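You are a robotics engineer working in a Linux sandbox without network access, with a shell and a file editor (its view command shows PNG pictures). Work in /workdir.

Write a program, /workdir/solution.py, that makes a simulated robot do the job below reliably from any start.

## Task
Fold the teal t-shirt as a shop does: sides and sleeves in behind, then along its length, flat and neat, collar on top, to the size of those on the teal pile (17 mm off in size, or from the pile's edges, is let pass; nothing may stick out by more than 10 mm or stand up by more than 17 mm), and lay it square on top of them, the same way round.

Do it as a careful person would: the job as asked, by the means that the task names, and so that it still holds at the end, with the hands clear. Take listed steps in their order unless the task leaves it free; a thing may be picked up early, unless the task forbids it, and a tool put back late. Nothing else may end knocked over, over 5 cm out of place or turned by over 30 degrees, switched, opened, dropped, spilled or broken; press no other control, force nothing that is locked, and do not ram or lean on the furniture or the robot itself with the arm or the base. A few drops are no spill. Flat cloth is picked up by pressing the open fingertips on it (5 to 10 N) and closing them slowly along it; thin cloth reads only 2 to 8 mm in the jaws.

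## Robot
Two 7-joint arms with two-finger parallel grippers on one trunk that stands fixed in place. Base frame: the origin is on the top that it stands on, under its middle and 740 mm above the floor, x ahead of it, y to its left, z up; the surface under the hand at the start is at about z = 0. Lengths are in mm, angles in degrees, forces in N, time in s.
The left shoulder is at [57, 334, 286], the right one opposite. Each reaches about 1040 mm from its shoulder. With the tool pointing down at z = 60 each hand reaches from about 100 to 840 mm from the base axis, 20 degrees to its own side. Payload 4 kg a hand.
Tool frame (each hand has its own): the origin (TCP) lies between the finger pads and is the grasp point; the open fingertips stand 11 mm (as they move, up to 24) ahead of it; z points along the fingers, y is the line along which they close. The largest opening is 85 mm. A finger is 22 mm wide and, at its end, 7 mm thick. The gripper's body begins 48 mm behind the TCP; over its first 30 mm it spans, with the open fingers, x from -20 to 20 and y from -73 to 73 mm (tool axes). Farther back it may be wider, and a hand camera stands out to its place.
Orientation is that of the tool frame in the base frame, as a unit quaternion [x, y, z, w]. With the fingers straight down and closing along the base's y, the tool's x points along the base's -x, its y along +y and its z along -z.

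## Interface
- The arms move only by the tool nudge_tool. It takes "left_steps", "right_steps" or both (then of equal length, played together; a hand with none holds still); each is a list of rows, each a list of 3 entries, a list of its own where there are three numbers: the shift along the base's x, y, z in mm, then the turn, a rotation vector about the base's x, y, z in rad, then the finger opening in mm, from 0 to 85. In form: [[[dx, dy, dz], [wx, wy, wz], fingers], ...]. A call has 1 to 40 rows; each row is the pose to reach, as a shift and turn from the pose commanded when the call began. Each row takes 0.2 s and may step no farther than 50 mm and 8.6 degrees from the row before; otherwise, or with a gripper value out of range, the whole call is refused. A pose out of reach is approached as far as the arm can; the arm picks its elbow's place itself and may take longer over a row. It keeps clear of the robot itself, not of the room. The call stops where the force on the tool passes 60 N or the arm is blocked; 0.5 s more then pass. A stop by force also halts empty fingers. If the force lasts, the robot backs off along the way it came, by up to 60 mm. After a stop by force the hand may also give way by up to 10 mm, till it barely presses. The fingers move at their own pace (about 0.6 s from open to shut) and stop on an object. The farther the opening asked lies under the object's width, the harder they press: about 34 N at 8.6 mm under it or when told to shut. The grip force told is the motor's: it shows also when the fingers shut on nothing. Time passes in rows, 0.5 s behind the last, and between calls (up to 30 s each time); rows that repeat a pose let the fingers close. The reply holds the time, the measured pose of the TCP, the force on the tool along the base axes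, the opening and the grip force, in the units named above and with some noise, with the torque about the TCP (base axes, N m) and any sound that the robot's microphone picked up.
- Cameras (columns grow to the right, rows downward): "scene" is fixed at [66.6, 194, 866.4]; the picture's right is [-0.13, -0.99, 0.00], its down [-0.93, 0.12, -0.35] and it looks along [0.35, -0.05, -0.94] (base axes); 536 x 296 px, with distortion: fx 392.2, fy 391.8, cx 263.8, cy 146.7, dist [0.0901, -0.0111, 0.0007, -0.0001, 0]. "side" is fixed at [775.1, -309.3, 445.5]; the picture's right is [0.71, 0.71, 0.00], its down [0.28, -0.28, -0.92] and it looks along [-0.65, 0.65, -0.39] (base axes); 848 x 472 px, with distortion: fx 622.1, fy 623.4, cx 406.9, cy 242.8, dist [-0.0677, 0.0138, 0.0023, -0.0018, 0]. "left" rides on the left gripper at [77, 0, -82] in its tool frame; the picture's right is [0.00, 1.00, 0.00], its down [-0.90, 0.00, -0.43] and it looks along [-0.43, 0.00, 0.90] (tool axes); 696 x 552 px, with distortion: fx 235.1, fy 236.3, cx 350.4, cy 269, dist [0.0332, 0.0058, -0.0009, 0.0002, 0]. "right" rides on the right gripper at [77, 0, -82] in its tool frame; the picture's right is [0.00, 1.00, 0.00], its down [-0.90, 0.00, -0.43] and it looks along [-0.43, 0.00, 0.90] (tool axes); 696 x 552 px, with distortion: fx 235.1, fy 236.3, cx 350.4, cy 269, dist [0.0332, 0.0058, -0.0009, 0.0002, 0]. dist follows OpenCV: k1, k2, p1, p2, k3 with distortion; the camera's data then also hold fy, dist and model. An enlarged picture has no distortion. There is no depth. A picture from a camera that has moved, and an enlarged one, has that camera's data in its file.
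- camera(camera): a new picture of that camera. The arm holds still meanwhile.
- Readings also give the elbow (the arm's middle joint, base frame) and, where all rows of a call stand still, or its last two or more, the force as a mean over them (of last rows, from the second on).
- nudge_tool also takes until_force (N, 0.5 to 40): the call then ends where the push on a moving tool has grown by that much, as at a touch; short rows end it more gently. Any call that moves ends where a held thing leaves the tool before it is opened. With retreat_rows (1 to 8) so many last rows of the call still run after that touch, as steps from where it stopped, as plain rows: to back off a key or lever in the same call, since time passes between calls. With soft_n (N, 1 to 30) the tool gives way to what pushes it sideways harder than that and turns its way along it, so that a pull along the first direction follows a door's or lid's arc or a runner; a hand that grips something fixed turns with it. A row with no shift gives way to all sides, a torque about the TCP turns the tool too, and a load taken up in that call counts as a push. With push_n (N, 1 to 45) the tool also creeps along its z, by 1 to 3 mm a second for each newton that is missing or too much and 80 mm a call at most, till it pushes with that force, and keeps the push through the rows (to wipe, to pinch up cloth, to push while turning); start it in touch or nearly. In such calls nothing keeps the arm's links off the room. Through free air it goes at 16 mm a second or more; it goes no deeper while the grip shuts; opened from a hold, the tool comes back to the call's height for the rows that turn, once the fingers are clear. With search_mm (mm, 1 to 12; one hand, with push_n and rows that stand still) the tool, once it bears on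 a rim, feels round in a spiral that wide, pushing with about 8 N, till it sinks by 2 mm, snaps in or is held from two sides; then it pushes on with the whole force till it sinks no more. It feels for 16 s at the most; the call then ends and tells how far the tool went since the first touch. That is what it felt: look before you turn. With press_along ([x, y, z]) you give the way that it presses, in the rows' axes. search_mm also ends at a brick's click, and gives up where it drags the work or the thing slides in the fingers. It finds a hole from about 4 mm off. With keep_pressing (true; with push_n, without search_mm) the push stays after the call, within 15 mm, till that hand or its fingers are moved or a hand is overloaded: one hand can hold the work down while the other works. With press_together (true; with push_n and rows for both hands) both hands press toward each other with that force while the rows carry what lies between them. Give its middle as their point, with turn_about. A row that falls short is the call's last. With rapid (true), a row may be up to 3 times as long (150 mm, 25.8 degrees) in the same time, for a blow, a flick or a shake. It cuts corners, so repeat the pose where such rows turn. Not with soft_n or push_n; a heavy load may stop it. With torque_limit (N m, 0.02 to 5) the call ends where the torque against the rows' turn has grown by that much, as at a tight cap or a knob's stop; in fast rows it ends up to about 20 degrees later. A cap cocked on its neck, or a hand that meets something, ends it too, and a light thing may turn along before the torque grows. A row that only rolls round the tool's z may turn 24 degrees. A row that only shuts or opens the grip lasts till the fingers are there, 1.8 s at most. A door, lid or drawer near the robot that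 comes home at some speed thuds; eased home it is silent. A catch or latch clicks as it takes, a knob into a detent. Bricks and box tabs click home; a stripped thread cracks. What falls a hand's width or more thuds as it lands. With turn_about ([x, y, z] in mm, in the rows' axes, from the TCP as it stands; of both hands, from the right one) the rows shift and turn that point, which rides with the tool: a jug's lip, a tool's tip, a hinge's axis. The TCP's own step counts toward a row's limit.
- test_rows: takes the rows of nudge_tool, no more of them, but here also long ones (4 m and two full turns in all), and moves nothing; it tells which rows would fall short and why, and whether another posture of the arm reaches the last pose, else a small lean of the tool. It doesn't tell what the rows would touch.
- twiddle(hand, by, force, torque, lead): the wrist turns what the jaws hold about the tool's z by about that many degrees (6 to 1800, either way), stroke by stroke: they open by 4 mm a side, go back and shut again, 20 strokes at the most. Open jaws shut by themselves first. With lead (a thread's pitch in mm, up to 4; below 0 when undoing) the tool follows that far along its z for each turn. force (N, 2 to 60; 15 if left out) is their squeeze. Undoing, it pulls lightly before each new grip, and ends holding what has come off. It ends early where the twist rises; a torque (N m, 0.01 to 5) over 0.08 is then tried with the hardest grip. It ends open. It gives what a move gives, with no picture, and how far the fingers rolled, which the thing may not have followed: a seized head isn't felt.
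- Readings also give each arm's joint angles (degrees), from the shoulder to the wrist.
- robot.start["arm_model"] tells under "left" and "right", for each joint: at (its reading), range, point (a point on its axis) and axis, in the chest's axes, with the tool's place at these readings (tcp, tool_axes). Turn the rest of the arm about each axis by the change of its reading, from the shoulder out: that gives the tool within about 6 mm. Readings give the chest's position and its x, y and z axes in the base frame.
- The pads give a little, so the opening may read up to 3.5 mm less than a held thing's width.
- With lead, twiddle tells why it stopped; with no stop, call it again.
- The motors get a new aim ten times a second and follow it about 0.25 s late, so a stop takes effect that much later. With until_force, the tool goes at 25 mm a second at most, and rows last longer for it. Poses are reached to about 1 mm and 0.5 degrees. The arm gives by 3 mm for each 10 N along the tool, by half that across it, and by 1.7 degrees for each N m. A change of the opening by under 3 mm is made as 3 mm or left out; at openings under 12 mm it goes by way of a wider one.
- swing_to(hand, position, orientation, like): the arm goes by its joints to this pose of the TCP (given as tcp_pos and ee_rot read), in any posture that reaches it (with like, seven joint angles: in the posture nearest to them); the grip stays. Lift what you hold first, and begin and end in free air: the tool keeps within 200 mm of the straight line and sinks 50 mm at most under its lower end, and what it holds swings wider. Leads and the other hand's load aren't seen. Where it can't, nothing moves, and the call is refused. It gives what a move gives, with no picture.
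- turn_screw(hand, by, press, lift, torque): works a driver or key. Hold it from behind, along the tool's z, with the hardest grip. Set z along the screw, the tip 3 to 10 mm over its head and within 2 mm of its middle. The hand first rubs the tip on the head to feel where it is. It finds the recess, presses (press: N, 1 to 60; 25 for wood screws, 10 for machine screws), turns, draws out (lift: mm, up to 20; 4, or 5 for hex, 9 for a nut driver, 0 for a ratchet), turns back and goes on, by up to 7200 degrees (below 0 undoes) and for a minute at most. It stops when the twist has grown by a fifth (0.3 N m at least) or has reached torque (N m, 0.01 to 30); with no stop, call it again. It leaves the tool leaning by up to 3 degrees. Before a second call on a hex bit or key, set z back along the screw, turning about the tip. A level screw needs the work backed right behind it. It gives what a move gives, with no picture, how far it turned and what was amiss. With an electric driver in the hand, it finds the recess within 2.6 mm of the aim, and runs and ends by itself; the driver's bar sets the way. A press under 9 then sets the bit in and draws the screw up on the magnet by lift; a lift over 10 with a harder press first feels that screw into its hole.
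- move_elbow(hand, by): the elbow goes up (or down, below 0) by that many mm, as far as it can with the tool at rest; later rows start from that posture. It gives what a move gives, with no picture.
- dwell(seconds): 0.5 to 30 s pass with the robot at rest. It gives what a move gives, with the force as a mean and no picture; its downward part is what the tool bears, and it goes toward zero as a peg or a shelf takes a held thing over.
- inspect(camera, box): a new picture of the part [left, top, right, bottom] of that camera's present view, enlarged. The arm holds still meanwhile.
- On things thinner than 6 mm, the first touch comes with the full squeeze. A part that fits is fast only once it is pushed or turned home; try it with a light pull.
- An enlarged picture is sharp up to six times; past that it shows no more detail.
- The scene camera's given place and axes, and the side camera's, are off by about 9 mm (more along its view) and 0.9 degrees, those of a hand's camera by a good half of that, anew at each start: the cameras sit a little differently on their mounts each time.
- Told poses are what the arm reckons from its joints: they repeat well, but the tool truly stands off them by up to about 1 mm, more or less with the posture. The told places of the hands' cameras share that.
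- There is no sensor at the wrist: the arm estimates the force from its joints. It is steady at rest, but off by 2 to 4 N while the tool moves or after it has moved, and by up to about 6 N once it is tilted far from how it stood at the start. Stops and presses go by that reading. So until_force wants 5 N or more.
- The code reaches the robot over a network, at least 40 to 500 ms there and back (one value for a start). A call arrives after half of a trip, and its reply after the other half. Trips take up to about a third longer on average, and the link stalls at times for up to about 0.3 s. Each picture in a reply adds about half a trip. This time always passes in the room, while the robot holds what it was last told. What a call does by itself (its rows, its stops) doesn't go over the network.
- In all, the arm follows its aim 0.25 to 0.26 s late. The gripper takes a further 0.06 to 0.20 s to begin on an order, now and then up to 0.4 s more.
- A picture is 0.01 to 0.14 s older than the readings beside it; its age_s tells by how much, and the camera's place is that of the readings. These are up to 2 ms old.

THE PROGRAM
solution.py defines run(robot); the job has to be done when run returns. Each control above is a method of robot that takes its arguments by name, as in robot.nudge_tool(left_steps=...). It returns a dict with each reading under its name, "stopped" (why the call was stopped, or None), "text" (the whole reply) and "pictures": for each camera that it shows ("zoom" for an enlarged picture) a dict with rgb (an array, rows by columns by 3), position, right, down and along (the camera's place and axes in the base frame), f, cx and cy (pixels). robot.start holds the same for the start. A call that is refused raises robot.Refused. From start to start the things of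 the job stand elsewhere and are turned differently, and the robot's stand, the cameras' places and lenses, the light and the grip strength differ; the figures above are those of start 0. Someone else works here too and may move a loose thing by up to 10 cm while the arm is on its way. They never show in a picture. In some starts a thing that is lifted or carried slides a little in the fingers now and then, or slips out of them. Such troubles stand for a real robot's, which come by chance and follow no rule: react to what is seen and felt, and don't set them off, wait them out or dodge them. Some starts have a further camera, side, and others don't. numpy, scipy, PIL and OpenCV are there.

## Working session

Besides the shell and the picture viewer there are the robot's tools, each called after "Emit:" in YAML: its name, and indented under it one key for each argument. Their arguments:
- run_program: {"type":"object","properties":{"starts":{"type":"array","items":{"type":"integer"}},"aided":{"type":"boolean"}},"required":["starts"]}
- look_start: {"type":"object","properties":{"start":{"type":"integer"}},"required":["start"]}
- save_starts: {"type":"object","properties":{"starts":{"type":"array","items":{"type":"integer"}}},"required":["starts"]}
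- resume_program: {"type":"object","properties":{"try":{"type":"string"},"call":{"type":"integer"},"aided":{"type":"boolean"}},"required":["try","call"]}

Start 0 reads:
clock: 0.0
left_tcp_pos: [440.9, 317.5, 341.8]
left_ee_rot: [0.001, 1.0, 0.002, 0.0]
left_ft_force: [0.0, 0.0, 0.0]
left_wrist_torque: [0.0, 0.0, 0.0]
left_finger_gap: 85.2
left_gripper_force: 0.0
left_joint angles: [-37.4, 15.6, -51.4, 88.1, 12.4, 82.3, 165.4]
left_elbow: [141.1, 402.1, 693.1]
right_tcp_pos: [375.3, -24.5, 294.1]
right_ee_rot: [0.0, 1.0, 0.0, 0.0]
right_ft_force: [0.0, 0.0, 0.0]
right_wrist_torque: [0.0, 0.0, 0.0]
right_finger_gap: 85.2
right_gripper_force: 0.1
right_joint angles: [41.7, 18.9, -3.2, 86.0, 1.1, 75.2, 135.0]
right_elbow: [164.8, -244.1, 684.0]
chest position: [0.1, -0.0, 285.8]
chest axes: [[1.0, -0.0004, 0.0], [0.0004, 1.0, 0.0], [0.0, 0.0, 1.0]]
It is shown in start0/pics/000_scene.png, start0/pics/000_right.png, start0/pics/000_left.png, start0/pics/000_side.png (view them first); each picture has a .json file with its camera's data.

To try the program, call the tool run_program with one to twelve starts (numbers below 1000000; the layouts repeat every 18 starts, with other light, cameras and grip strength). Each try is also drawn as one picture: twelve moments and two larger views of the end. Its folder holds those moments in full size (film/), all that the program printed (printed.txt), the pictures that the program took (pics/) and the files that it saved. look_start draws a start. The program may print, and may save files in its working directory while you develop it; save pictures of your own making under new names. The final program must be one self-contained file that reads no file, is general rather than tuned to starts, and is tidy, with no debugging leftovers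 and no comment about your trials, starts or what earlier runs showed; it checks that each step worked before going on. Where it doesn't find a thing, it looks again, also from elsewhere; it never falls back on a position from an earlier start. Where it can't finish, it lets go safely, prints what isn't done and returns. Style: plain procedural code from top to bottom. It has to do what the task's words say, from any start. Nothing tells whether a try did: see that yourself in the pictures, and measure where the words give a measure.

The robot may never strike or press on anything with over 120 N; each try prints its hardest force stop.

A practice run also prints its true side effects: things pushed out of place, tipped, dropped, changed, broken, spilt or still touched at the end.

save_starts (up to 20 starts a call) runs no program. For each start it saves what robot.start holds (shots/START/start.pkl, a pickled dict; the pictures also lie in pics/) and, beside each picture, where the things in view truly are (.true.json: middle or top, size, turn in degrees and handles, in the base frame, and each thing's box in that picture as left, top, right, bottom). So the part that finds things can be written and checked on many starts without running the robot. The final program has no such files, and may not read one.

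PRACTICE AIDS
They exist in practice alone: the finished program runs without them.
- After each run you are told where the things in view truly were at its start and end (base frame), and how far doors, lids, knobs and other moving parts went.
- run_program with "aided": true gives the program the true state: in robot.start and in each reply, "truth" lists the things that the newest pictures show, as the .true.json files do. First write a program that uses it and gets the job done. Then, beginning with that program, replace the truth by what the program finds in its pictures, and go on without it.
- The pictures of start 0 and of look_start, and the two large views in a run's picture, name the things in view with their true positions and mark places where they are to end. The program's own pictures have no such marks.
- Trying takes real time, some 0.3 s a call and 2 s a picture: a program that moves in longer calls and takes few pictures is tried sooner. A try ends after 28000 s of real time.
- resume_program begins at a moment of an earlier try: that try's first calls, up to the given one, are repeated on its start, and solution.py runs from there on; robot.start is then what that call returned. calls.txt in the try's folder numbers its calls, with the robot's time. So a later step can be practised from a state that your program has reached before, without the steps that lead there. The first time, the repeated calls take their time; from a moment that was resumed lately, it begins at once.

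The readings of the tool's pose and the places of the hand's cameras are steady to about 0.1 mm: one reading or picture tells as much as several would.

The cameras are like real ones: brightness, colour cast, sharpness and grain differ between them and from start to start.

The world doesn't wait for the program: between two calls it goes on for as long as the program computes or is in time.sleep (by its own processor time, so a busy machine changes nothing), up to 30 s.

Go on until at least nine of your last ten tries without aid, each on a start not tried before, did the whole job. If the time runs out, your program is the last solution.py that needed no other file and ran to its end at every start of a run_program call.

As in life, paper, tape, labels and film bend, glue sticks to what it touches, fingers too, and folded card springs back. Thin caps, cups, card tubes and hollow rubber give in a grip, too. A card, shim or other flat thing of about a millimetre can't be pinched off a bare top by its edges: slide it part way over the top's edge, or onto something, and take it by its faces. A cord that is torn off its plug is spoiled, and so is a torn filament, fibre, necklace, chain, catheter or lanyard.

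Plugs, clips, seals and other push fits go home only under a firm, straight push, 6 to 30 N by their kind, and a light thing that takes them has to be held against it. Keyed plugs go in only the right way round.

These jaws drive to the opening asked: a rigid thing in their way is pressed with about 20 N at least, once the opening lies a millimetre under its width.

```bash
cd /workdir; ls -laR . | head -50; cat start0/pics/*.json; nproc; free -g; python3 -c "import cv2, scipy, numpy; print(cv2.__version__, scipy.__version__, numpy.__version__)"
```

```text
.:
total 16
drwxr-xr-x  4 agent agent 4096 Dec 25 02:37 .
drwxr-xr-x 22 root  root  4096 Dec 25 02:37 ..
drwxr-xr-x  2 agent agent 4096 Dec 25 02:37 pics
drwxr-xr-x  3 agent agent 4096 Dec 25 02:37 start0

./pics:
total 8
drwxr-xr-x 2 agent agent 4096 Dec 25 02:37 .
drwxr-xr-x 4 agent agent 4096 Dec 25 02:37 ..

./start0:
total 12
drwxr-xr-x 3 agent agent 4096 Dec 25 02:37 .
drwxr-xr-x 4 agent agent 4096 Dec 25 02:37 ..
drwxr-xr-x 2 agent agent 4096 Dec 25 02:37 pics

./start0/pics:
total 1732
drwxr-xr-x 2 agent agent   4096 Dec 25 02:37 .
drwxr-xr-x 3 agent agent   4096 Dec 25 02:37 ..
-rw-r--r-- 1 agent agent    269 Jan  1  1970 000_left.json
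-rw-r--r-- 1 agent agent 536714 Jan  1  1970 000_left.png
-rw-r--r-- 1 agent agent    270 Jan  1  1970 000_right.json
-rw-r--r-- 1 agent agent 527794 Jan  1  1970 000_right.png
-rw-r--r-- 1 agent agent    274 Jan  1  1970 000_scene.json
-rw-r--r-- 1 agent agent 216646 Jan  1  1970 000_scene.png
-rw-r--r-- 1 agent agent    274 Jan  1  1970 000_side.json
-rw-r--r-- 1 agent agent 461544 Jan  1  1970 000_side.png
{"position": [363.7, 317.5, 423.1], "right": [0.0017, 1.0, 0.0035], "down": [0.9033, -0.003, 0.4289], "along": [0.4289, 0.0025, -0.9033], "f": 235.1, "cx": 350.4, "cy": 269.0, "fy": 236.3, "dist": [0.0332, 0.0058, -0.0009, 0.0002, 0], "model": "radial", "age_s": 0.045}{"position": [298.9, -23.6, 375.4], "right": [0.0001, 1.0, 0.0008], "down": [0.9029, -0.0005, 0.4298], "along": [0.4298, 0.0006, -0.9029], "f": 235.1, "cx": 350.4, "cy": 269.0, "fy": 236.3, "dist": [0.0332, 0.0058, -0.0009, 0.0002, 0], "model": "radial", "age_s": 0.047}{"position": [66.6, 194.0, 866.4], "right": [-0.1321, -0.9912, 0.0], "down": [-0.9278, 0.1237, -0.3519], "along": [0.3488, -0.0465, -0.9361], "f": 392.2, "cx": 263.8, "cy": 146.7, "fy": 391.8, "dist": [0.0901, -0.0111, 0.0007, -0.0001, 0], "model": "radial", "age_s": 0.099}{"position": [775.1, -309.3, 445.5], "right": [0.7054, 0.7088, 0.0], "down": [0.2765, -0.2752, -0.9208], "along": [-0.6526, 0.6496, -0.3901], "f": 622.1, "cx": 406.9, "cy": 242.8, "fy": 623.4, "dist": [-0.0677, 0.0138, 0.0023, -0.0018, 0], "model": "radial", "age_s": 0.061}2
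               total        used        free      shared  buff/cache   available
Mem:               3           0           3           0           0           3
Swap:              0           0           0
4.12.0 1.16.1 2.3.5
```

View /workdir/start0/pics/000_scene.png

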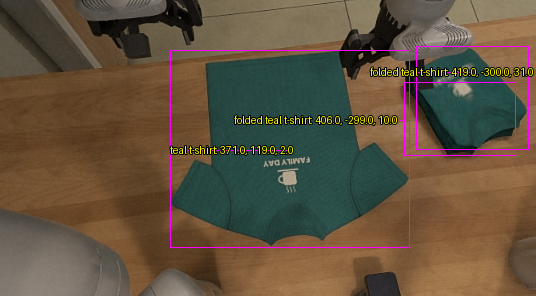

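View /workdir/start0/pics/000_side.png

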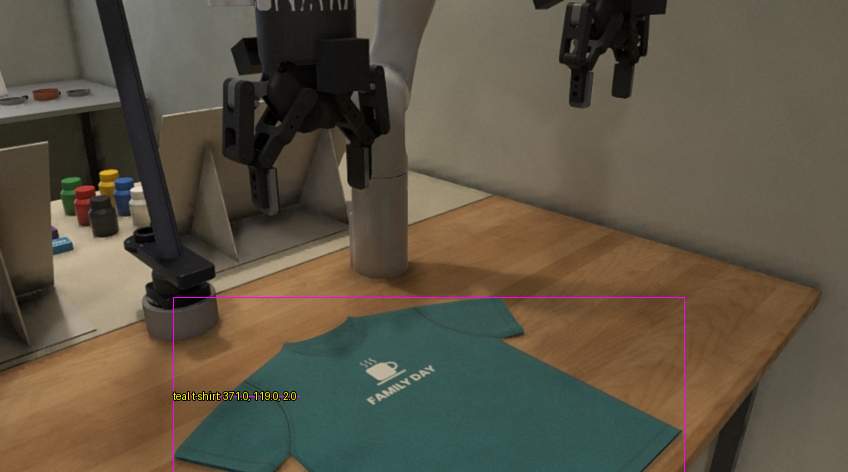

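View /workdir/start0/pics/000_left.png

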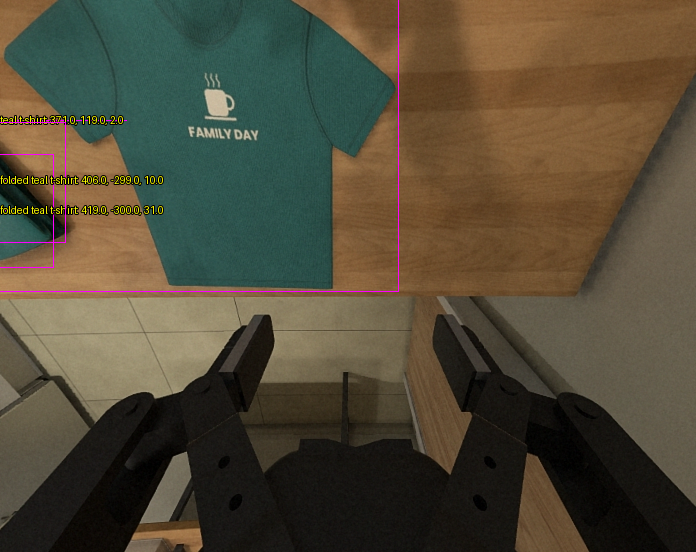

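View /workdir/start0/pics/000_right.png

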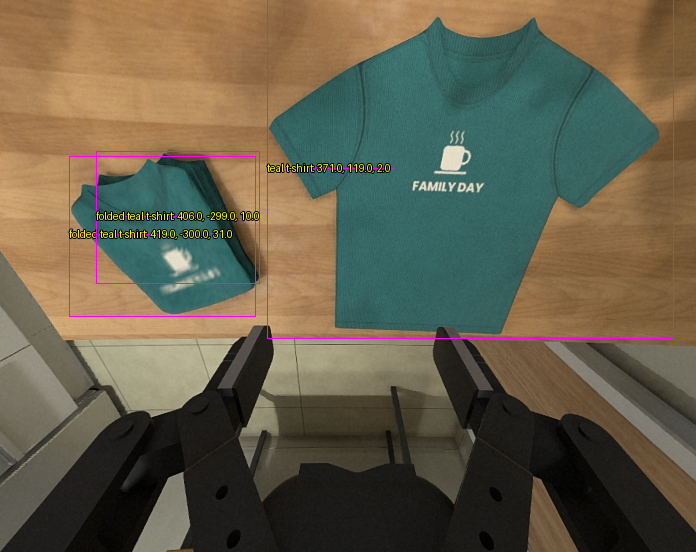

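Emit:
save_starts:
  starts: [0,1,2,3,4,5,6,7,8,9,10,11,12,13,14,15,16,17]

```text
shots/0: start.pkl, pics/000_scene.true.json, pics/000_right.true.json, pics/000_left.true.json, pics/000_side.true.json
shots/1: start.pkl, pics/000_scene.true.json, pics/000_right.true.json, pics/000_left.true.json, pics/000_side.true.json
shots/2: start.pkl, pics/000_scene.true.json, pics/000_right.true.json, pics/000_left.true.json, pics/000_side.true.json
shots/3: start.pkl, pics/000_scene.true.json, pics/000_right.true.json, pics/000_left.true.json, pics/000_side.true.json
shots/4: start.pkl, pics/000_scene.true.json, pics/000_right.true.json, pics/000_left.true.json, pics/000_side.true.json
shots/5: start.pkl, pics/000_scene.true.json, pics/000_right.true.json, pics/000_left.true.json, pics/000_side.true.json
shots/6: start.pkl, pics/000_scene.true.json, pics/000_right.true.json, pics/000_left.true.json, pics/000_side.true.json
shots/7: start.pkl, pics/000_scene.true.json, pics/000_right.true.json, pics/000_left.true.json, pics/000_side.true.json
shots/8: start.pkl, pics/000_scene.true.json, pics/000_right.true.json, pics/000_left.true.json, pics/000_side.true.json
shots/9: start.pkl, pics/000_scene.true.json, pics/000_right.true.json, pics/000_left.true.json, pics/000_side.true.json
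shots/10: start.pkl, pics/000_scene.true.json, pics/000_right.true.json, pics/000_left.true.json, pics/000_side.true.json
shots/11: start.pkl, pics/000_scene.true.json, pics/000_right.true.json, pics/000_left.true.json, pics/000_side.true.json
shots/12: start.pkl, pics/000_scene.true.json, pics/000_right.true.json, pics/000_left.true.json, pics/000_side.true.json
shots/13: start.pkl, pics/000_scene.true.json, pics/000_right.true.json, pics/000_left.true.json, pics/000_side.true.json
shots/14: start.pkl, pics/000_scene.true.json, pics/000_right.true.json, pics/000_left.true.json, pics/000_side.true.json
shots/15: start.pkl, pics/000_scene.true.json, pics/000_right.true.json, pics/000_left.true.json, pics/000_side.true.json
shots/16: start.pkl, pics/000_scene.true.json, pics/000_right.true.json, pics/000_left.true.json, pics/000_side.true.json
shots/17: start.pkl, pics/000_scene.true.json, pics/000_right.true.json, pics/000_left.true.json, pics/000_side.true.json
```

```bash
cd /workdir; ls shots/0 shots/0/pics; cat shots/0/pics/000_scene.true.json; echo; python3 -c "
import pickle, json, numpy as np
s=pickle.load(open('shots/0/start.pkl','rb'))
for k,v in s.items():
    if k=='pictures':
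        for c,p in v.items():
            print(c,{a:(b.shape if a=='rgb' else b) for a,b in p.items()})
    else: print(k,v)
for i in range(18):
    s=pickle.load(open(f'shots/{i}/start.pkl','rb'))
    print(i, s['left_tcp_pos'], s['right_tcp_pos'], s['chest position'], list(s['pictures']), s['pictures']['scene']['position'])
    t=json.load(open(f'shots/{i}/pics/000_scene.true.json'))
    print('   ',t)
"
```

```text
shots/0:
pics
start.pkl

shots/0/pics:
000_left.json
000_left.png
000_left.true.json
000_right.json
000_right.png
000_right.true.json
000_scene.json
000_scene.png
000_scene.true.json
000_side.json
000_side.png
000_side.true.json
{"time_s": 0.0, "things": [{"name": "teal t-shirt", "centre": [371.0, 119.0, 2.0], "corners": [[597.0, -55.0, 2.0], [608.0, 278.0, 2.0], [264.0, 375.0, 3.0], [248.0, -129.0, 3.0]], "top_z": 8.0, "own_corners": [[597.0, -55.0, 2.0], [608.0, 278.0, 2.0], [264.0, 375.0, 3.0], [248.0, -129.0, 3.0]], "lies_open": 1.0, "neck": [168.0, 126.0, 2.0], "box": [170, 50, 409, 247]}, {"name": "folded teal t-shirt", "centre": [419.0, -300.0, 31.0], "size": [189.0, 229.0, 21.0], "yaw": 110.0, "tilt": 0, "foot_top_z": [21.0, 42.0], "box": [416, 46, 528, 149]}, {"name": "folded teal t-shirt", "centre": [406.0, -299.0, 10.0], "size": [189.0, 229.0, 21.0], "yaw": 107.0, "tilt": 0, "foot_top_z": [-2.0, 22.0], "box": [404, 82, 515, 155]}]}
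stopped None
text clock: 0.0
left_tcp_pos: [440.9, 317.5, 341.8]
left_ee_rot: [0.001, 1.0, 0.002, 0.0]
left_ft_force: [0.0, 0.0, 0.0]
left_wrist_torque: [0.0, 0.0, 0.0]
left_finger_gap: 85.2
left_gripper_force: 0.0
left_joint angles: [-37.4, 15.6, -51.4, 88.1, 12.4, 82.3, 165.4]
left_elbow: [141.1, 402.1, 693.1]
right_tcp_pos: [375.3, -24.5, 294.1]
right_ee_rot: [0.0, 1.0, 0.0, 0.0]
right_ft_force: [0.0, 0.0, 0.0]
right_wrist_torque: [0.0, 0.0, 0.0]
right_finger_gap: 85.2
right_gripper_force: 0.1
right_joint angles: [41.7, 18.9, -3.2, 86.0, 1.1, 75.2, 135.0]
right_elbow: [164.8, -244.1, 684.0]
chest position: [0.1, -0.0, 285.8]
chest axes: [[1.0, -0.0004, 0.0], [0.0004, 1.0, 0.0], [0.0, 0.0, 1.0]]
clock 0.0
left_tcp_pos [440.9, 317.5, 341.8]
left_ee_rot [0.001, 1.0, 0.002, 0.0]
left_ft_force [0.0, 0.0, 0.0]
left_wrist_torque [0.0, 0.0, 0.0]
left_finger_gap 85.2
left_gripper_force 0.0
left_joint angles [-37.4, 15.6, -51.4, 88.1, 12.4, 82.3, 165.4]
left_elbow [141.1, 402.1, 693.1]
right_tcp_pos [375.3, -24.5, 294.1]
right_ee_rot [0.0, 1.0, 0.0, 0.0]
right_ft_force [0.0, 0.0, 0.0]
right_wrist_torque [0.0, 0.0, 0.0]
right_finger_gap 85.2
right_gripper_force 0.1
right_joint angles [41.7, 18.9, -3.2, 86.0, 1.1, 75.2, 135.0]
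right_elbow [164.8, -244.1, 684.0]
chest position [0.1, -0.0, 285.8]
chest axes [[1.0, -0.0004, 0.0], [0.0004, 1.0, 0.0], [0.0, 0.0, 1.0]]
scene {'position': array([ 66.6, 194. , 866.4]), 'right': array([-0.1321, -0.9912,  0.    ]), 'down': array([-0.9278,  0.1237, -0.3519]), 'along': array([ 0.3488, -0.0465, -0.9361]), 'f': 392.2, 'cx': 263.8, 'cy': 146.7, 'fy': 391.8, 'dist': array([ 0.0901, -0.0111,  0.0007, -0.0001,  0.    ]), 'model': 'radial', 'age_s': 0.099, 'rgb': (296, 536, 3)}
right {'position': array([298.9, -23.6, 375.4]), 'right': array([1.e-04, 1.e+00, 8.e-04]), 'down': array([ 9.029e-01, -5.000e-04,  4.298e-01]), 'along': array([ 4.298e-01,  6.000e-04, -9.029e-01]), 'f': 235.1, 'cx': 350.4, 'cy': 269.0, 'fy': 236.3, 'dist': array([ 0.0332,  0.0058, -0.0009,  0.0002,  0.    ]), 'model': 'radial', 'age_s': 0.047, 'rgb': (552, 696, 3)}
left {'position': array([363.7, 317.5, 423.1]), 'right': array([0.0017, 1.    , 0.0035]), 'down': array([ 0.9033, -0.003 ,  0.4289]), 'along': array([ 0.4289,  0.0025, -0.9033]), 'f': 235.1, 'cx': 350.4, 'cy': 269.0, 'fy': 236.3, 'dist': array([ 0.0332,  0.0058, -0.0009,  0.0002,  0.    ]), 'model': 'radial', 'age_s': 0.045, 'rgb': (552, 696, 3)}
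side {'position': array([ 775.1, -309.3,  445.5]), 'right': array([0.7054, 0.7088, 0.    ]), 'down': array([ 0.2765, -0.2752, -0.9208]), 'along': array([-0.6526,  0.6496, -0.3901]), 'f': 622.1, 'cx': 406.9, 'cy': 242.8, 'fy': 623.4, 'dist': array([-0.0677,  0.0138,  0.0023, -0.0018,  0.    ]), 'model': 'radial', 'age_s': 0.061, 'rgb': (472, 848, 3)}
arm_model {'left': {'at': [-37.39, 15.55, -51.41, 88.11, 12.37, 82.3, 165.42], 'range': [[-175.0, 175.0], [-126.0, 126.0], [-175.0, 175.0], [2.0, 145.0], [-175.0, 175.0], [-117.0, 117.0], [-175.0, 175.0]], 'point': [[60.0, 330.0, -128.3], [56.7, 334.3, 0.0], [97.7, 373.6, 202.7], [141.1, 401.8, 406.7], [339.5, 343.4, 379.9], [441.0, 316.7, 365.5], [440.9, 317.0, 198.1]], 'axis': [[0.0, 0.0, -1.0], [-0.6072, 0.7946, 0.0], [0.2131, 0.1628, 0.9634], [0.2197, 0.9528, -0.2096], [0.9586, -0.2507, -0.1353], [0.2534, 0.9674, 0.0028], [-0.0005, 0.003, -1.0]], 'slides': [False, False, False, False, False, False, False], 'tcp': [440.8, 317.5, 56.0], 'tool_axes': [[-1.0, 0.0018, 0.0005], [0.0018, 1.0, 0.003], [-0.0005, 0.003, -1.0]]}, 'right': {'at': [41.67, 18.88, -3.17, 85.99, 1.06, 75.15, 135.03], 'range': [[-175.0, 175.0], [-126.0, 126.0], [-175.0, 175.0], [2.0, 145.0], [-175.0, 175.0], [-117.0, 117.0], [-175.0, 175.0]], 'point': [[60.0, -330.0, -128.3], [63.6, -334.0, 0.0], [118.7, -293.5, 199.1], [165.0, -243.7, 398.3], [303.1, -96.9, 345.0], [375.5, -24.4, 317.9], [375.4, -24.3, 150.4]], 'axis': [[0.0, 0.0, 1.0], [-0.6649, 0.747, 0.0], [-0.2417, -0.2151, -0.9462], [-0.703, 0.711, 0.0179], [-0.6841, -0.6829, 0.2562], [-0.7065, 0.7078, 0.0], [-0.0001, -0.0001, 1.0]], 'slides': [False, False, False, False, False, False, False], 'tcp': [375.4, -24.2, 8.3], 'tool_axes': [[-1.0, 0.0004, -0.0001], [0.0004, 1.0, 0.0001], [0.0001, 0.0001,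 -1.0]]}}
0 [440.9, 317.5, 341.8] [375.3, -24.5, 294.1] [0.1, -0.0, 285.8] ['scene', 'right', 'left', 'side'] [ 66.6 194.  866.4]
    {'time_s': 0.0, 'things': [{'name': 'teal t-shirt', 'centre': [371.0, 119.0, 2.0], 'corners': [[597.0, -55.0, 2.0], [608.0, 278.0, 2.0], [264.0, 375.0, 3.0], [248.0, -129.0, 3.0]], 'top_z': 8.0, 'own_corners': [[597.0, -55.0, 2.0], [608.0, 278.0, 2.0], [264.0, 375.0, 3.0], [248.0, -129.0, 3.0]], 'lies_open': 1.0, 'neck': [168.0, 126.0, 2.0], 'box': [170, 50, 409, 247]}, {'name': 'folded teal t-shirt', 'centre': [419.0, -300.0, 31.0], 'size': [189.0, 229.0, 21.0], 'yaw': 110.0, 'tilt': 0, 'foot_top_z': [21.0, 42.0], 'box': [416, 46, 528, 149]}, {'name': 'folded teal t-shirt', 'centre': [406.0, -299.0, 10.0], 'size': [189.0, 229.0, 21.0], 'yaw': 107.0, 'tilt': 0, 'foot_top_z': [-2.0, 22.0], 'box': [404, 82, 515, 155]}]}
1 [532.3, 522.3, 255.0] [459.1, -25.5, 237.8] [0.0, 0.1, 285.9] ['scene', 'right', 'left', 'side'] [189.5 274.6 949.6]
    {'time_s': 0.0, 'things': [{'name': 'teal t-shirt', 'centre': [301.0, 131.0, 2.0], 'corners': [[199.0, -127.0, 3.0], [541.0, -24.0, 2.0], [524.0, 309.0, 2.0], [174.0, 377.0, 3.0]], 'top_z': 8.0, 'own_corners': [[541.0, -24.0, 2.0], [524.0, 309.0, 2.0], [174.0, 377.0, 3.0], [199.0, -127.0, 3.0]], 'lies_open': 1.0, 'neck': [98.0, 120.0, 2.0], 'box': [239, 68, 445, 264]}, {'name': 'folded teal t-shirt', 'centre': [351.0, -311.0, 31.0], 'size': [189.0, 229.0, 21.0], 'yaw': 80.0, 'tilt': 0, 'foot_top_z': [21.0, 42.0], 'box': [476, 86, 546, 187]}, {'name': 'folded teal t-shirt', 'centre': [343.0, -297.0, 10.0], 'size': [189.0, 229.0, 21.0], 'yaw': 77.0, 'tilt': 0, 'foot_top_z': [-2.0, 22.0], 'box': [467, 91, 543, 190]}]}
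2 [501.1, 330.6, 242.5] [443.3, -123.8, 255.6] [-0.1, 0.0, 285.8] ['scene', 'right', 'left', 'side'] [206.4 -72.4 891.3]
    {'time_s': 0.0, 'things': [{'name': 'teal t-shirt', 'centre': [339.0, 79.0, 2.0], 'corners': [[542.0, -121.0, 2.0], [593.0, 208.0, 2.0], [265.0, 346.0, 3.0], [187.0, -153.0, 3.0]], 'top_z': 8.0, 'own_corners': [[542.0, -121.0, 2.0], [593.0, 208.0, 2.0], [265.0, 346.0, 3.0], [187.0, -153.0, 3.0]], 'lies_open': 1.0, 'neck': [139.0, 110.0, 2.0], 'box': [202, 112, 411, 299]}, {'name': 'folded teal t-shirt', 'centre': [335.0, -401.0, 31.0], 'size': [189.0, 229.0, 21.0], 'yaw': 86.0, 'tilt': 0, 'foot_top_z': [21.0, 42.0]}, {'name': 'folded teal t-shirt', 'centre': [326.0, -388.0, 10.0], 'size': [189.0, 229.0, 21.0], 'yaw': 83.0, 'tilt': 0, 'foot_top_z': [-2.0, 22.0]}]}
3 [404.3, 218.6, 288.3] [445.7, -113.3, 317.1] [-0.1, -0.0, 285.9] ['scene', 'right', 'left', 'side'] [ 148.1 -163.7  841.2]
    {'time_s': 0.0, 'things': [{'name': 'teal t-shirt', 'centre': [387.0, 34.0, 2.0], 'corners': [[266.0, -215.0, 3.0], [614.0, -139.0, 2.0], [623.0, 194.0, 2.0], [279.0, 289.0, 3.0]], 'top_z': 8.0, 'own_corners': [[614.0, -139.0, 2.0], [623.0, 194.0, 2.0], [279.0, 289.0, 3.0], [266.0, -215.0, 3.0]], 'lies_open': 1.0, 'neck': [184.0, 39.0, 2.0], 'box': [165, 68, 398, 296]}, {'name': 'folded teal t-shirt', 'centre': [342.0, -345.0, 31.0], 'size': [189.0, 229.0, 21.0], 'yaw': 117.0, 'tilt': 0, 'foot_top_z': [21.0, 42.0], 'box': [360, 246, 460, 300]}, {'name': 'folded teal t-shirt', 'centre': [330.0, -340.0, 10.0], 'size': [189.0, 229.0, 21.0], 'yaw': 115.0, 'tilt': 0, 'foot_top_z': [-2.0, 22.0], 'box': [355, 250, 370, 298]}]}
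4 [463.7, 283.3, 293.7] [452.0, -82.9, 263.7] [0.2, -0.0, 285.7] ['scene', 'right', 'left', 'side'] [187.7 139.  884.9]
    {'time_s': 0.0, 'things': [{'name': 'teal t-shirt', 'centre': [322.0, 59.0, 2.0], 'corners': [[537.0, -128.0, 2.0], [568.0, 203.0, 2.0], [232.0, 321.0, 3.0], [184.0, -181.0, 3.0]], 'top_z': 9.0, 'own_corners': [[537.0, -128.0, 2.0], [568.0, 203.0, 2.0], [232.0, 321.0, 3.0], [184.0, -181.0, 3.0]], 'lies_open': 1.0, 'neck': [120.0, 79.0, 2.0], 'box': [97, 94, 329, 299]}, {'name': 'folded teal t-shirt', 'centre': [312.0, -357.0, 31.0], 'size': [189.0, 229.0, 21.0], 'yaw': 65.0, 'tilt': 0, 'foot_top_z': [21.0, 42.0], 'box': [260, 7, 364, 102]}, {'name': 'folded teal t-shirt', 'centre': [308.0, -351.0, 10.0], 'size': [189.0, 229.0, 21.0], 'yaw': 62.0, 'tilt': 0, 'foot_top_z': [-2.0, 22.0], 'box': [260, 45, 361, 108]}]}
5 [467.0, 418.1, 241.8] [376.1, 0.1, 304.5] [0.1, -0.0, 285.9] ['scene', 'right', 'left', 'side'] [529.4 105.5 844.5]
    {'time_s': 0.0, 'things': [{'name': 'teal t-shirt', 'centre': [324.0, 143.0, 2.0], 'corners': [[219.0, -112.0, 2.0], [560.0, -16.0, 2.0], [550.0, 316.0, 2.0], [201.0, 391.0, 3.0]], 'top_z': 9.0, 'own_corners': [[560.0, -16.0, 2.0], [550.0, 316.0, 2.0], [201.0, 391.0, 3.0], [219.0, -112.0, 2.0]], 'lies_open': 1.0, 'neck': [121.0, 136.0, 2.0], 'box': [127, 99, 361, 299]}, {'name': 'folded teal t-shirt', 'centre': [418.0, -292.0, 31.0], 'size': [189.0, 229.0, 21.0], 'yaw': 85.0, 'tilt': 0, 'foot_top_z': [21.0, 42.0], 'box': [30, 281, 89, 301]}, {'name': 'folded teal t-shirt', 'centre': [408.0, -278.0, 10.0], 'size': [189.0, 229.0, 21.0], 'yaw': 82.0, 'tilt': 0, 'foot_top_z': [-2.0, 22.0], 'box': [13, 276, 98, 302]}]}
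6 [416.7, 194.2, 330.4] [444.3, -119.2, 332.5] [-0.0, -0.1, 285.8] ['scene', 'right', 'left', 'side'] [ 137.1 -188.6  837.6]
    {'time_s': 0.0, 'things': [{'name': 'teal t-shirt', 'centre': [320.0, 54.0, 2.0], 'corners': [[235.0, -208.0, 2.0], [568.0, -87.0, 2.0], [533.0, 244.0, 2.0], [179.0, 293.0, 3.0]], 'top_z': 9.0, 'own_corners': [[568.0, -87.0, 2.0], [533.0, 244.0, 2.0], [179.0, 293.0, 3.0], [235.0, -208.0, 2.0]], 'lies_open': 1.0, 'neck': [118.0, 33.0, 2.0], 'box': [128, 89, 364, 298]}, {'name': 'folded teal t-shirt', 'centre': [312.0, -365.0, 31.0], 'size': [189.0, 229.0, 21.0], 'yaw': 117.0, 'tilt': 0, 'foot_top_z': [21.0, 42.0], 'box': [360, 272, 452, 300]}, {'name': 'folded teal t-shirt', 'centre': [300.0, -360.0, 10.0], 'size': [189.0, 229.0, 21.0], 'yaw': 114.0, 'tilt': 0, 'foot_top_z': [-2.0, 22.0], 'box': [357, 275, 364, 298]}]}
7 [457.6, 294.3, 262.6] [435.1, -148.6, 340.1] [-0.0, -0.2, 285.7] ['scene', 'right', 'left', 'side'] [ -8.2 134.2 864. ]
    {'time_s': 0.0, 'things': [{'name': 'teal t-shirt', 'centre': [352.0, 103.0, 2.0], 'corners': [[238.0, -150.0, 3.0], [584.0, -63.0, 2.0], [583.0, 270.0, 2.0], [236.0, 354.0, 3.0]], 'top_z': 9.0, 'own_corners': [[584.0, -63.0, 2.0], [583.0, 270.0, 2.0], [236.0, 354.0, 3.0], [238.0, -150.0, 3.0]], 'lies_open': 1.0, 'neck': [149.0, 102.0, 2.0], 'box': [139, 94, 370, 284]}, {'name': 'folded teal t-shirt', 'centre': [321.0, -362.0, 31.0], 'size': [189.0, 229.0, 21.0], 'yaw': 61.0, 'tilt': 0, 'foot_top_z': [21.0, 42.0], 'box': [402, 117, 496, 215]}, {'name': 'folded teal t-shirt', 'centre': [318.0, -355.0, 10.0], 'size': [189.0, 229.0, 21.0], 'yaw': 58.0, 'tilt': 0, 'foot_top_z': [-2.0, 22.0], 'box': [395, 122, 481, 220]}]}
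8 [439.8, 319.6, 291.9] [512.4, -180.8, 239.2] [0.0, -0.2, 286.0] ['scene', 'right', 'left', 'side'] [156.8  40.8 923.9]
    {'time_s': 0.0, 'things': [{'name': 'teal t-shirt', 'centre': [342.0, 27.0, 2.0], 'corners': [[234.0, -226.0, 4.0], [579.0, -131.0, 2.0], [567.0, 201.0, 2.0], [218.0, 275.0, 3.0]], 'top_z': 8.0, 'own_corners': [[579.0, -131.0, 2.0], [567.0, 201.0, 2.0], [218.0, 275.0, 3.0], [234.0, -226.0, 4.0]], 'lies_open': 1.0, 'neck': [139.0, 19.0, 2.0], 'box': [155, 59, 382, 253]}, {'name': 'folded teal t-shirt', 'centre': [312.0, -354.0, 31.0], 'size': [189.0, 229.0, 21.0], 'yaw': 76.0, 'tilt': 0, 'foot_top_z': [21.0, 42.0], 'box': [389, 110, 483, 216]}, {'name': 'folded teal t-shirt', 'centre': [304.0, -342.0, 10.0], 'size': [189.0, 229.0, 21.0], 'yaw': 74.0, 'tilt': 0, 'foot_top_z': [-2.0, 22.0], 'box': [382, 115, 466, 219]}]}
9 [482.1, 251.9, 294.2] [434.2, -153.2, 289.7] [0.1, 0.1, 286.1] ['scene', 'right', 'left', 'side'] [128.2  43.2 890.7]
    {'time_s': 0.0, 'things': [{'name': 'teal t-shirt', 'centre': [299.0, 94.0, 2.0], 'corners': [[196.0, -164.0, 3.0], [538.0, -62.0, 2.0], [522.0, 271.0, 2.0], [173.0, 340.0, 3.0]], 'top_z': 8.0, 'own_corners': [[538.0, -62.0, 2.0], [522.0, 271.0, 2.0], [173.0, 340.0, 3.0], [196.0, -164.0, 3.0]], 'lies_open': 1.0, 'neck': [96.0, 84.0, 2.0], 'box': [124, 80, 356, 277]}, {'name': 'folded teal t-shirt', 'centre': [338.0, -391.0, 31.0], 'size': [189.0, 229.0, 21.0], 'yaw': 95.0, 'tilt': 0, 'foot_top_z': [21.0, 42.0], 'box': [407, 108, 505, 208]}, {'name': 'folded teal t-shirt', 'centre': [325.0, -388.0, 10.0], 'size': [189.0, 229.0, 21.0], 'yaw': 93.0, 'tilt': 0, 'foot_top_z': [-2.0, 22.0], 'box': [403, 119, 497, 211]}]}
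10 [452.5, 301.3, 284.3] [431.3, -159.6, 289.9] [0.1, -0.1, 285.6] ['scene', 'right', 'left', 'side'] [109.2  33.2 897.6]
    {'time_s': 0.0, 'things': [{'name': 'teal t-shirt', 'centre': [301.0, 80.0, 2.0], 'corners': [[515.0, -108.0, 2.0], [547.0, 223.0, 2.0], [211.0, 342.0, 3.0], [163.0, -161.0, 3.0]], 'top_z': 8.0, 'own_corners': [[515.0, -108.0, 2.0], [547.0, 223.0, 2.0], [211.0, 342.0, 3.0], [163.0, -161.0, 3.0]], 'lies_open': 1.0, 'neck': [99.0, 99.0, 2.0], 'box': [121, 82, 357, 288]}, {'name': 'folded teal t-shirt', 'centre': [317.0, -397.0, 31.0], 'size': [189.0, 229.0, 21.0], 'yaw': 102.0, 'tilt': 0, 'foot_top_z': [21.0, 42.0], 'box': [409, 125, 519, 232]}, {'name': 'folded teal t-shirt', 'centre': [303.0, -398.0, 10.0], 'size': [189.0, 229.0, 21.0], 'yaw': 99.0, 'tilt': 0, 'foot_top_z': [-2.0, 22.0], 'box': [406, 142, 509, 236]}]}
11 [415.9, 196.3, 315.0] [449.9, -97.3, 285.6] [-0.1, 0.0, 285.8] ['scene', 'right', 'left', 'side'] [137.   28.1 845.8]
    {'time_s': 0.0, 'things': [{'name': 'teal t-shirt', 'centre': [370.0, 96.0, 2.0], 'corners': [[270.0, -162.0, 3.0], [611.0, -57.0, 2.0], [592.0, 276.0, 2.0], [241.0, 342.0, 3.0]], 'top_z': 9.0, 'own_corners': [[611.0, -57.0, 2.0], [592.0, 276.0, 2.0], [241.0, 342.0, 3.0], [270.0, -162.0, 3.0]], 'lies_open': 1.0, 'neck': [167.0, 85.0, 2.0], 'box': [108, 26, 354, 231]}, {'name': 'folded teal t-shirt', 'centre': [342.0, -350.0, 31.0], 'size': [189.0, 229.0, 21.0], 'yaw': 94.0, 'tilt': 0, 'foot_top_z': [21.0, 42.0], 'box': [393, 84, 497, 190]}, {'name': 'folded teal t-shirt', 'centre': [328.0, -345.0, 10.0], 'size': [189.0, 229.0, 21.0], 'yaw': 91.0, 'tilt': 0, 'foot_top_z': [-2.0, 22.0], 'box': [390, 95, 486, 193]}]}
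12 [488.4, 238.4, 236.4] [448.4, -101.0, 308.5] [0.1, 0.0, 285.7] ['scene', 'right', 'left', 'side'] [158.2 -46.2 849.7]
    {'time_s': 0.0, 'things': [{'name': 'teal t-shirt', 'centre': [355.0, 99.0, 2.0], 'corners': [[272.0, -165.0, 3.0], [605.0, -38.0, 2.0], [565.0, 292.0, 2.0], [212.0, 336.0, 2.0]], 'top_z': 10.0, 'own_corners': [[605.0, -38.0, 2.0], [565.0, 292.0, 2.0], [212.0, 336.0, 2.0], [272.0, -165.0, 3.0]], 'lies_open': 1.0, 'neck': [154.0, 75.0, 2.0], 'box': [120, 57, 334, 243]}, {'name': 'folded teal t-shirt', 'centre': [339.0, -390.0, 31.0], 'size': [189.0, 229.0, 21.0], 'yaw': 92.0, 'tilt': 0, 'foot_top_z': [21.0, 42.0], 'box': [389, 154, 484, 264]}, {'name': 'folded teal t-shirt', 'centre': [328.0, -383.0, 10.0], 'size': [189.0, 229.0, 21.0], 'yaw': 89.0, 'tilt': 0, 'foot_top_z': [-2.0, 22.0], 'box': [382, 157, 469, 266]}]}
13 [502.9, 284.3, 250.1] [440.7, -131.4, 315.4] [0.1, 0.2, 285.8] ['scene', 'right', 'left', 'side'] [124.8 107.6 883.4]
    {'time_s': 0.0, 'things': [{'name': 'teal t-shirt', 'centre': [361.0, 96.0, 2.0], 'corners': [[271.0, -166.0, 3.0], [607.0, -47.0, 2.0], [576.0, 284.0, 2.0], [223.0, 336.0, 3.0]], 'top_z': 9.0, 'own_corners': [[607.0, -47.0, 2.0], [576.0, 284.0, 2.0], [223.0, 336.0, 3.0], [271.0, -166.0, 3.0]], 'lies_open': 1.0, 'neck': [159.0, 77.0, 2.0], 'box': [150, 56, 381, 258]}, {'name': 'folded teal t-shirt', 'centre': [328.0, -420.0, 31.0], 'size': [189.0, 229.0, 21.0], 'yaw': 91.0, 'tilt': 0, 'foot_top_z': [21.0, 42.0], 'box': [444, 102, 546, 204]}, {'name': 'folded teal t-shirt', 'centre': [317.0, -412.0, 10.0], 'size': [189.0, 229.0, 21.0], 'yaw': 89.0, 'tilt': 0, 'foot_top_z': [-2.0, 22.0], 'box': [440, 112, 541, 207]}]}
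14 [486.9, 242.4, 255.4] [446.3, -112.8, 300.0] [0.1, -0.2, 285.7] ['scene', 'right', 'left', 'side'] [126.8 220.9 843.4]
    {'time_s': 0.0, 'things': [{'name': 'teal t-shirt', 'centre': [344.0, 73.0, 2.0], 'corners': [[243.0, -186.0, 3.0], [584.0, -81.0, 2.0], [566.0, 251.0, 2.0], [216.0, 318.0, 3.0]], 'top_z': 8.0, 'own_corners': [[584.0, -81.0, 2.0], [566.0, 251.0, 2.0], [216.0, 318.0, 3.0], [243.0, -186.0, 3.0]], 'lies_open': 1.0, 'neck': [141.0, 62.0, 2.0], 'box': [67, 126, 306, 300]}, {'name': 'folded teal t-shirt', 'centre': [378.0, -401.0, 31.0], 'size': [189.0, 229.0, 21.0], 'yaw': 122.0, 'tilt': 0, 'foot_top_z': [21.0, 42.0], 'box': [252, 36, 338, 94]}, {'name': 'folded teal t-shirt', 'centre': [366.0, -397.0, 10.0], 'size': [189.0, 229.0, 21.0], 'yaw': 119.0, 'tilt': 0, 'foot_top_z': [-2.0, 22.0], 'box': [255, 53, 338, 102]}]}
15 [433.5, 328.4, 252.1] [375.0, -32.8, 273.5] [-0.1, -0.1, 286.0] ['scene', 'right', 'left', 'side'] [491.8 232.  824.9]
    {'time_s': 0.0, 'things': [{'name': 'teal t-shirt', 'centre': [386.0, 96.0, 2.0], 'corners': [[279.0, -160.0, 3.0], [623.0, -64.0, 2.0], [612.0, 269.0, 2.0], [264.0, 344.0, 3.0]], 'top_z': 8.0, 'own_corners': [[623.0, -64.0, 2.0], [612.0, 269.0, 2.0], [264.0, 344.0, 3.0], [279.0, -160.0, 3.0]], 'lies_open': 1.0, 'neck': [183.0, 89.0, 2.0], 'box': [98, 141, 371, 299]}, {'name': 'folded teal t-shirt', 'centre': [390.0, -340.0, 31.0], 'size': [189.0, 229.0, 21.0], 'yaw': 104.0, 'tilt': 0, 'foot_top_z': [21.0, 42.0], 'box': [16, 84, 114, 186]}, {'name': 'folded teal t-shirt', 'centre': [377.0, -341.0, 10.0], 'size': [189.0, 229.0, 21.0], 'yaw': 101.0, 'tilt': 0, 'foot_top_z': [-2.0, 22.0], 'box': [73, 89, 115, 188]}]}
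16 [448.2, 308.4, 340.5] [445.5, -113.2, 278.7] [-0.0, 0.1, 285.9] ['scene', 'right', 'left', 'side'] [ 122.  -150.   868.9]
    {'time_s': 0.0, 'things': [{'name': 'teal t-shirt', 'centre': [381.0, 65.0, 2.0], 'corners': [[276.0, -192.0, 3.0], [619.0, -93.0, 2.0], [606.0, 240.0, 2.0], [256.0, 312.0, 3.0]], 'top_z': 8.0, 'own_corners': [[619.0, -93.0, 2.0], [606.0, 240.0, 2.0], [256.0, 312.0, 3.0], [276.0, -192.0, 3.0]], 'lies_open': 1.0, 'neck': [178.0, 57.0, 2.0], 'box': [149, 94, 348, 283]}, {'name': 'folded teal t-shirt', 'centre': [337.0, -411.0, 31.0], 'size': [189.0, 229.0, 21.0], 'yaw': 95.0, 'tilt': 0, 'foot_top_z': [21.0, 42.0], 'box': [379, 258, 472, 302]}, {'name': 'folded teal t-shirt', 'centre': [323.0, -407.0, 10.0], 'size': [189.0, 229.0, 21.0], 'yaw': 92.0, 'tilt': 0, 'foot_top_z': [-2.0, 22.0], 'box': [374, 261, 397, 299]}]}
17 [485.3, 244.8, 235.6] [445.9, -111.9, 278.3] [0.1, 0.1, 285.7] ['scene', 'right', 'left', 'side'] [133.6 290.2 820.5]
    {'time_s': 0.0, 'things': [{'name': 'teal t-shirt', 'centre': [322.0, 71.0, 2.0], 'corners': [[509.0, -144.0, 2.0], [586.0, 179.0, 2.0], [269.0, 343.0, 3.0], [152.0, -147.0, 3.0]], 'top_z': 8.0, 'own_corners': [[509.0, -144.0, 2.0], [586.0, 179.0, 2.0], [269.0, 343.0, 3.0], [152.0, -147.0, 3.0]], 'lies_open': 1.0, 'neck': [125.0, 118.0, 2.0], 'box': [155, 117, 397, 298]}, {'name': 'folded teal t-shirt', 'centre': [326.0, -382.0, 31.0], 'size': [189.0, 229.0, 21.0], 'yaw': 65.0, 'tilt': 0, 'foot_top_z': [21.0, 42.0], 'box': [339, 52, 441, 132]}, {'name': 'folded teal t-shirt', 'centre': [322.0, -376.0, 10.0], 'size': [189.0, 229.0, 21.0], 'yaw': 63.0, 'tilt': 0, 'foot_top_z': [-2.0, 22.0], 'box': [338, 77, 436, 139]}]}
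```

```bash
cd /workdir; mkdir -p dev; cat > dev/sheet.py <<'E'
import pickle, numpy as np, cv2
for cam,sc,cols in (('scene',0.75,4),('right',0.5,5),('side',0.45,4)):
    ims=[]
    for i in range(18):
        s=pickle.load(open(f'shots/{i}/start.pkl','rb'))
        im=s['pictures'][cam]['rgb'][:,:,::-1].copy()
        H,W={'scene':(296,536),'right':(552,696),'side':(472,848)}[cam]
        im=cv2.resize(im,(int(W*sc),int(H*sc)),interpolation=cv2.INTER_AREA)
        cv2.putText(im,str(i),(5,20),0,0.7,(0,255,255),2)
        ims.append(im)
    while len(ims)%cols: ims.append(np.zeros_like(ims[0]))
    cv2.imwrite(f'dev/sheet_{cam}.png',np.vstack([np.hstack(ims[i:i+cols]) for i in range(0,len(ims),cols)]))
E
python3 dev/sheet.py
```

```text
(no output)
```

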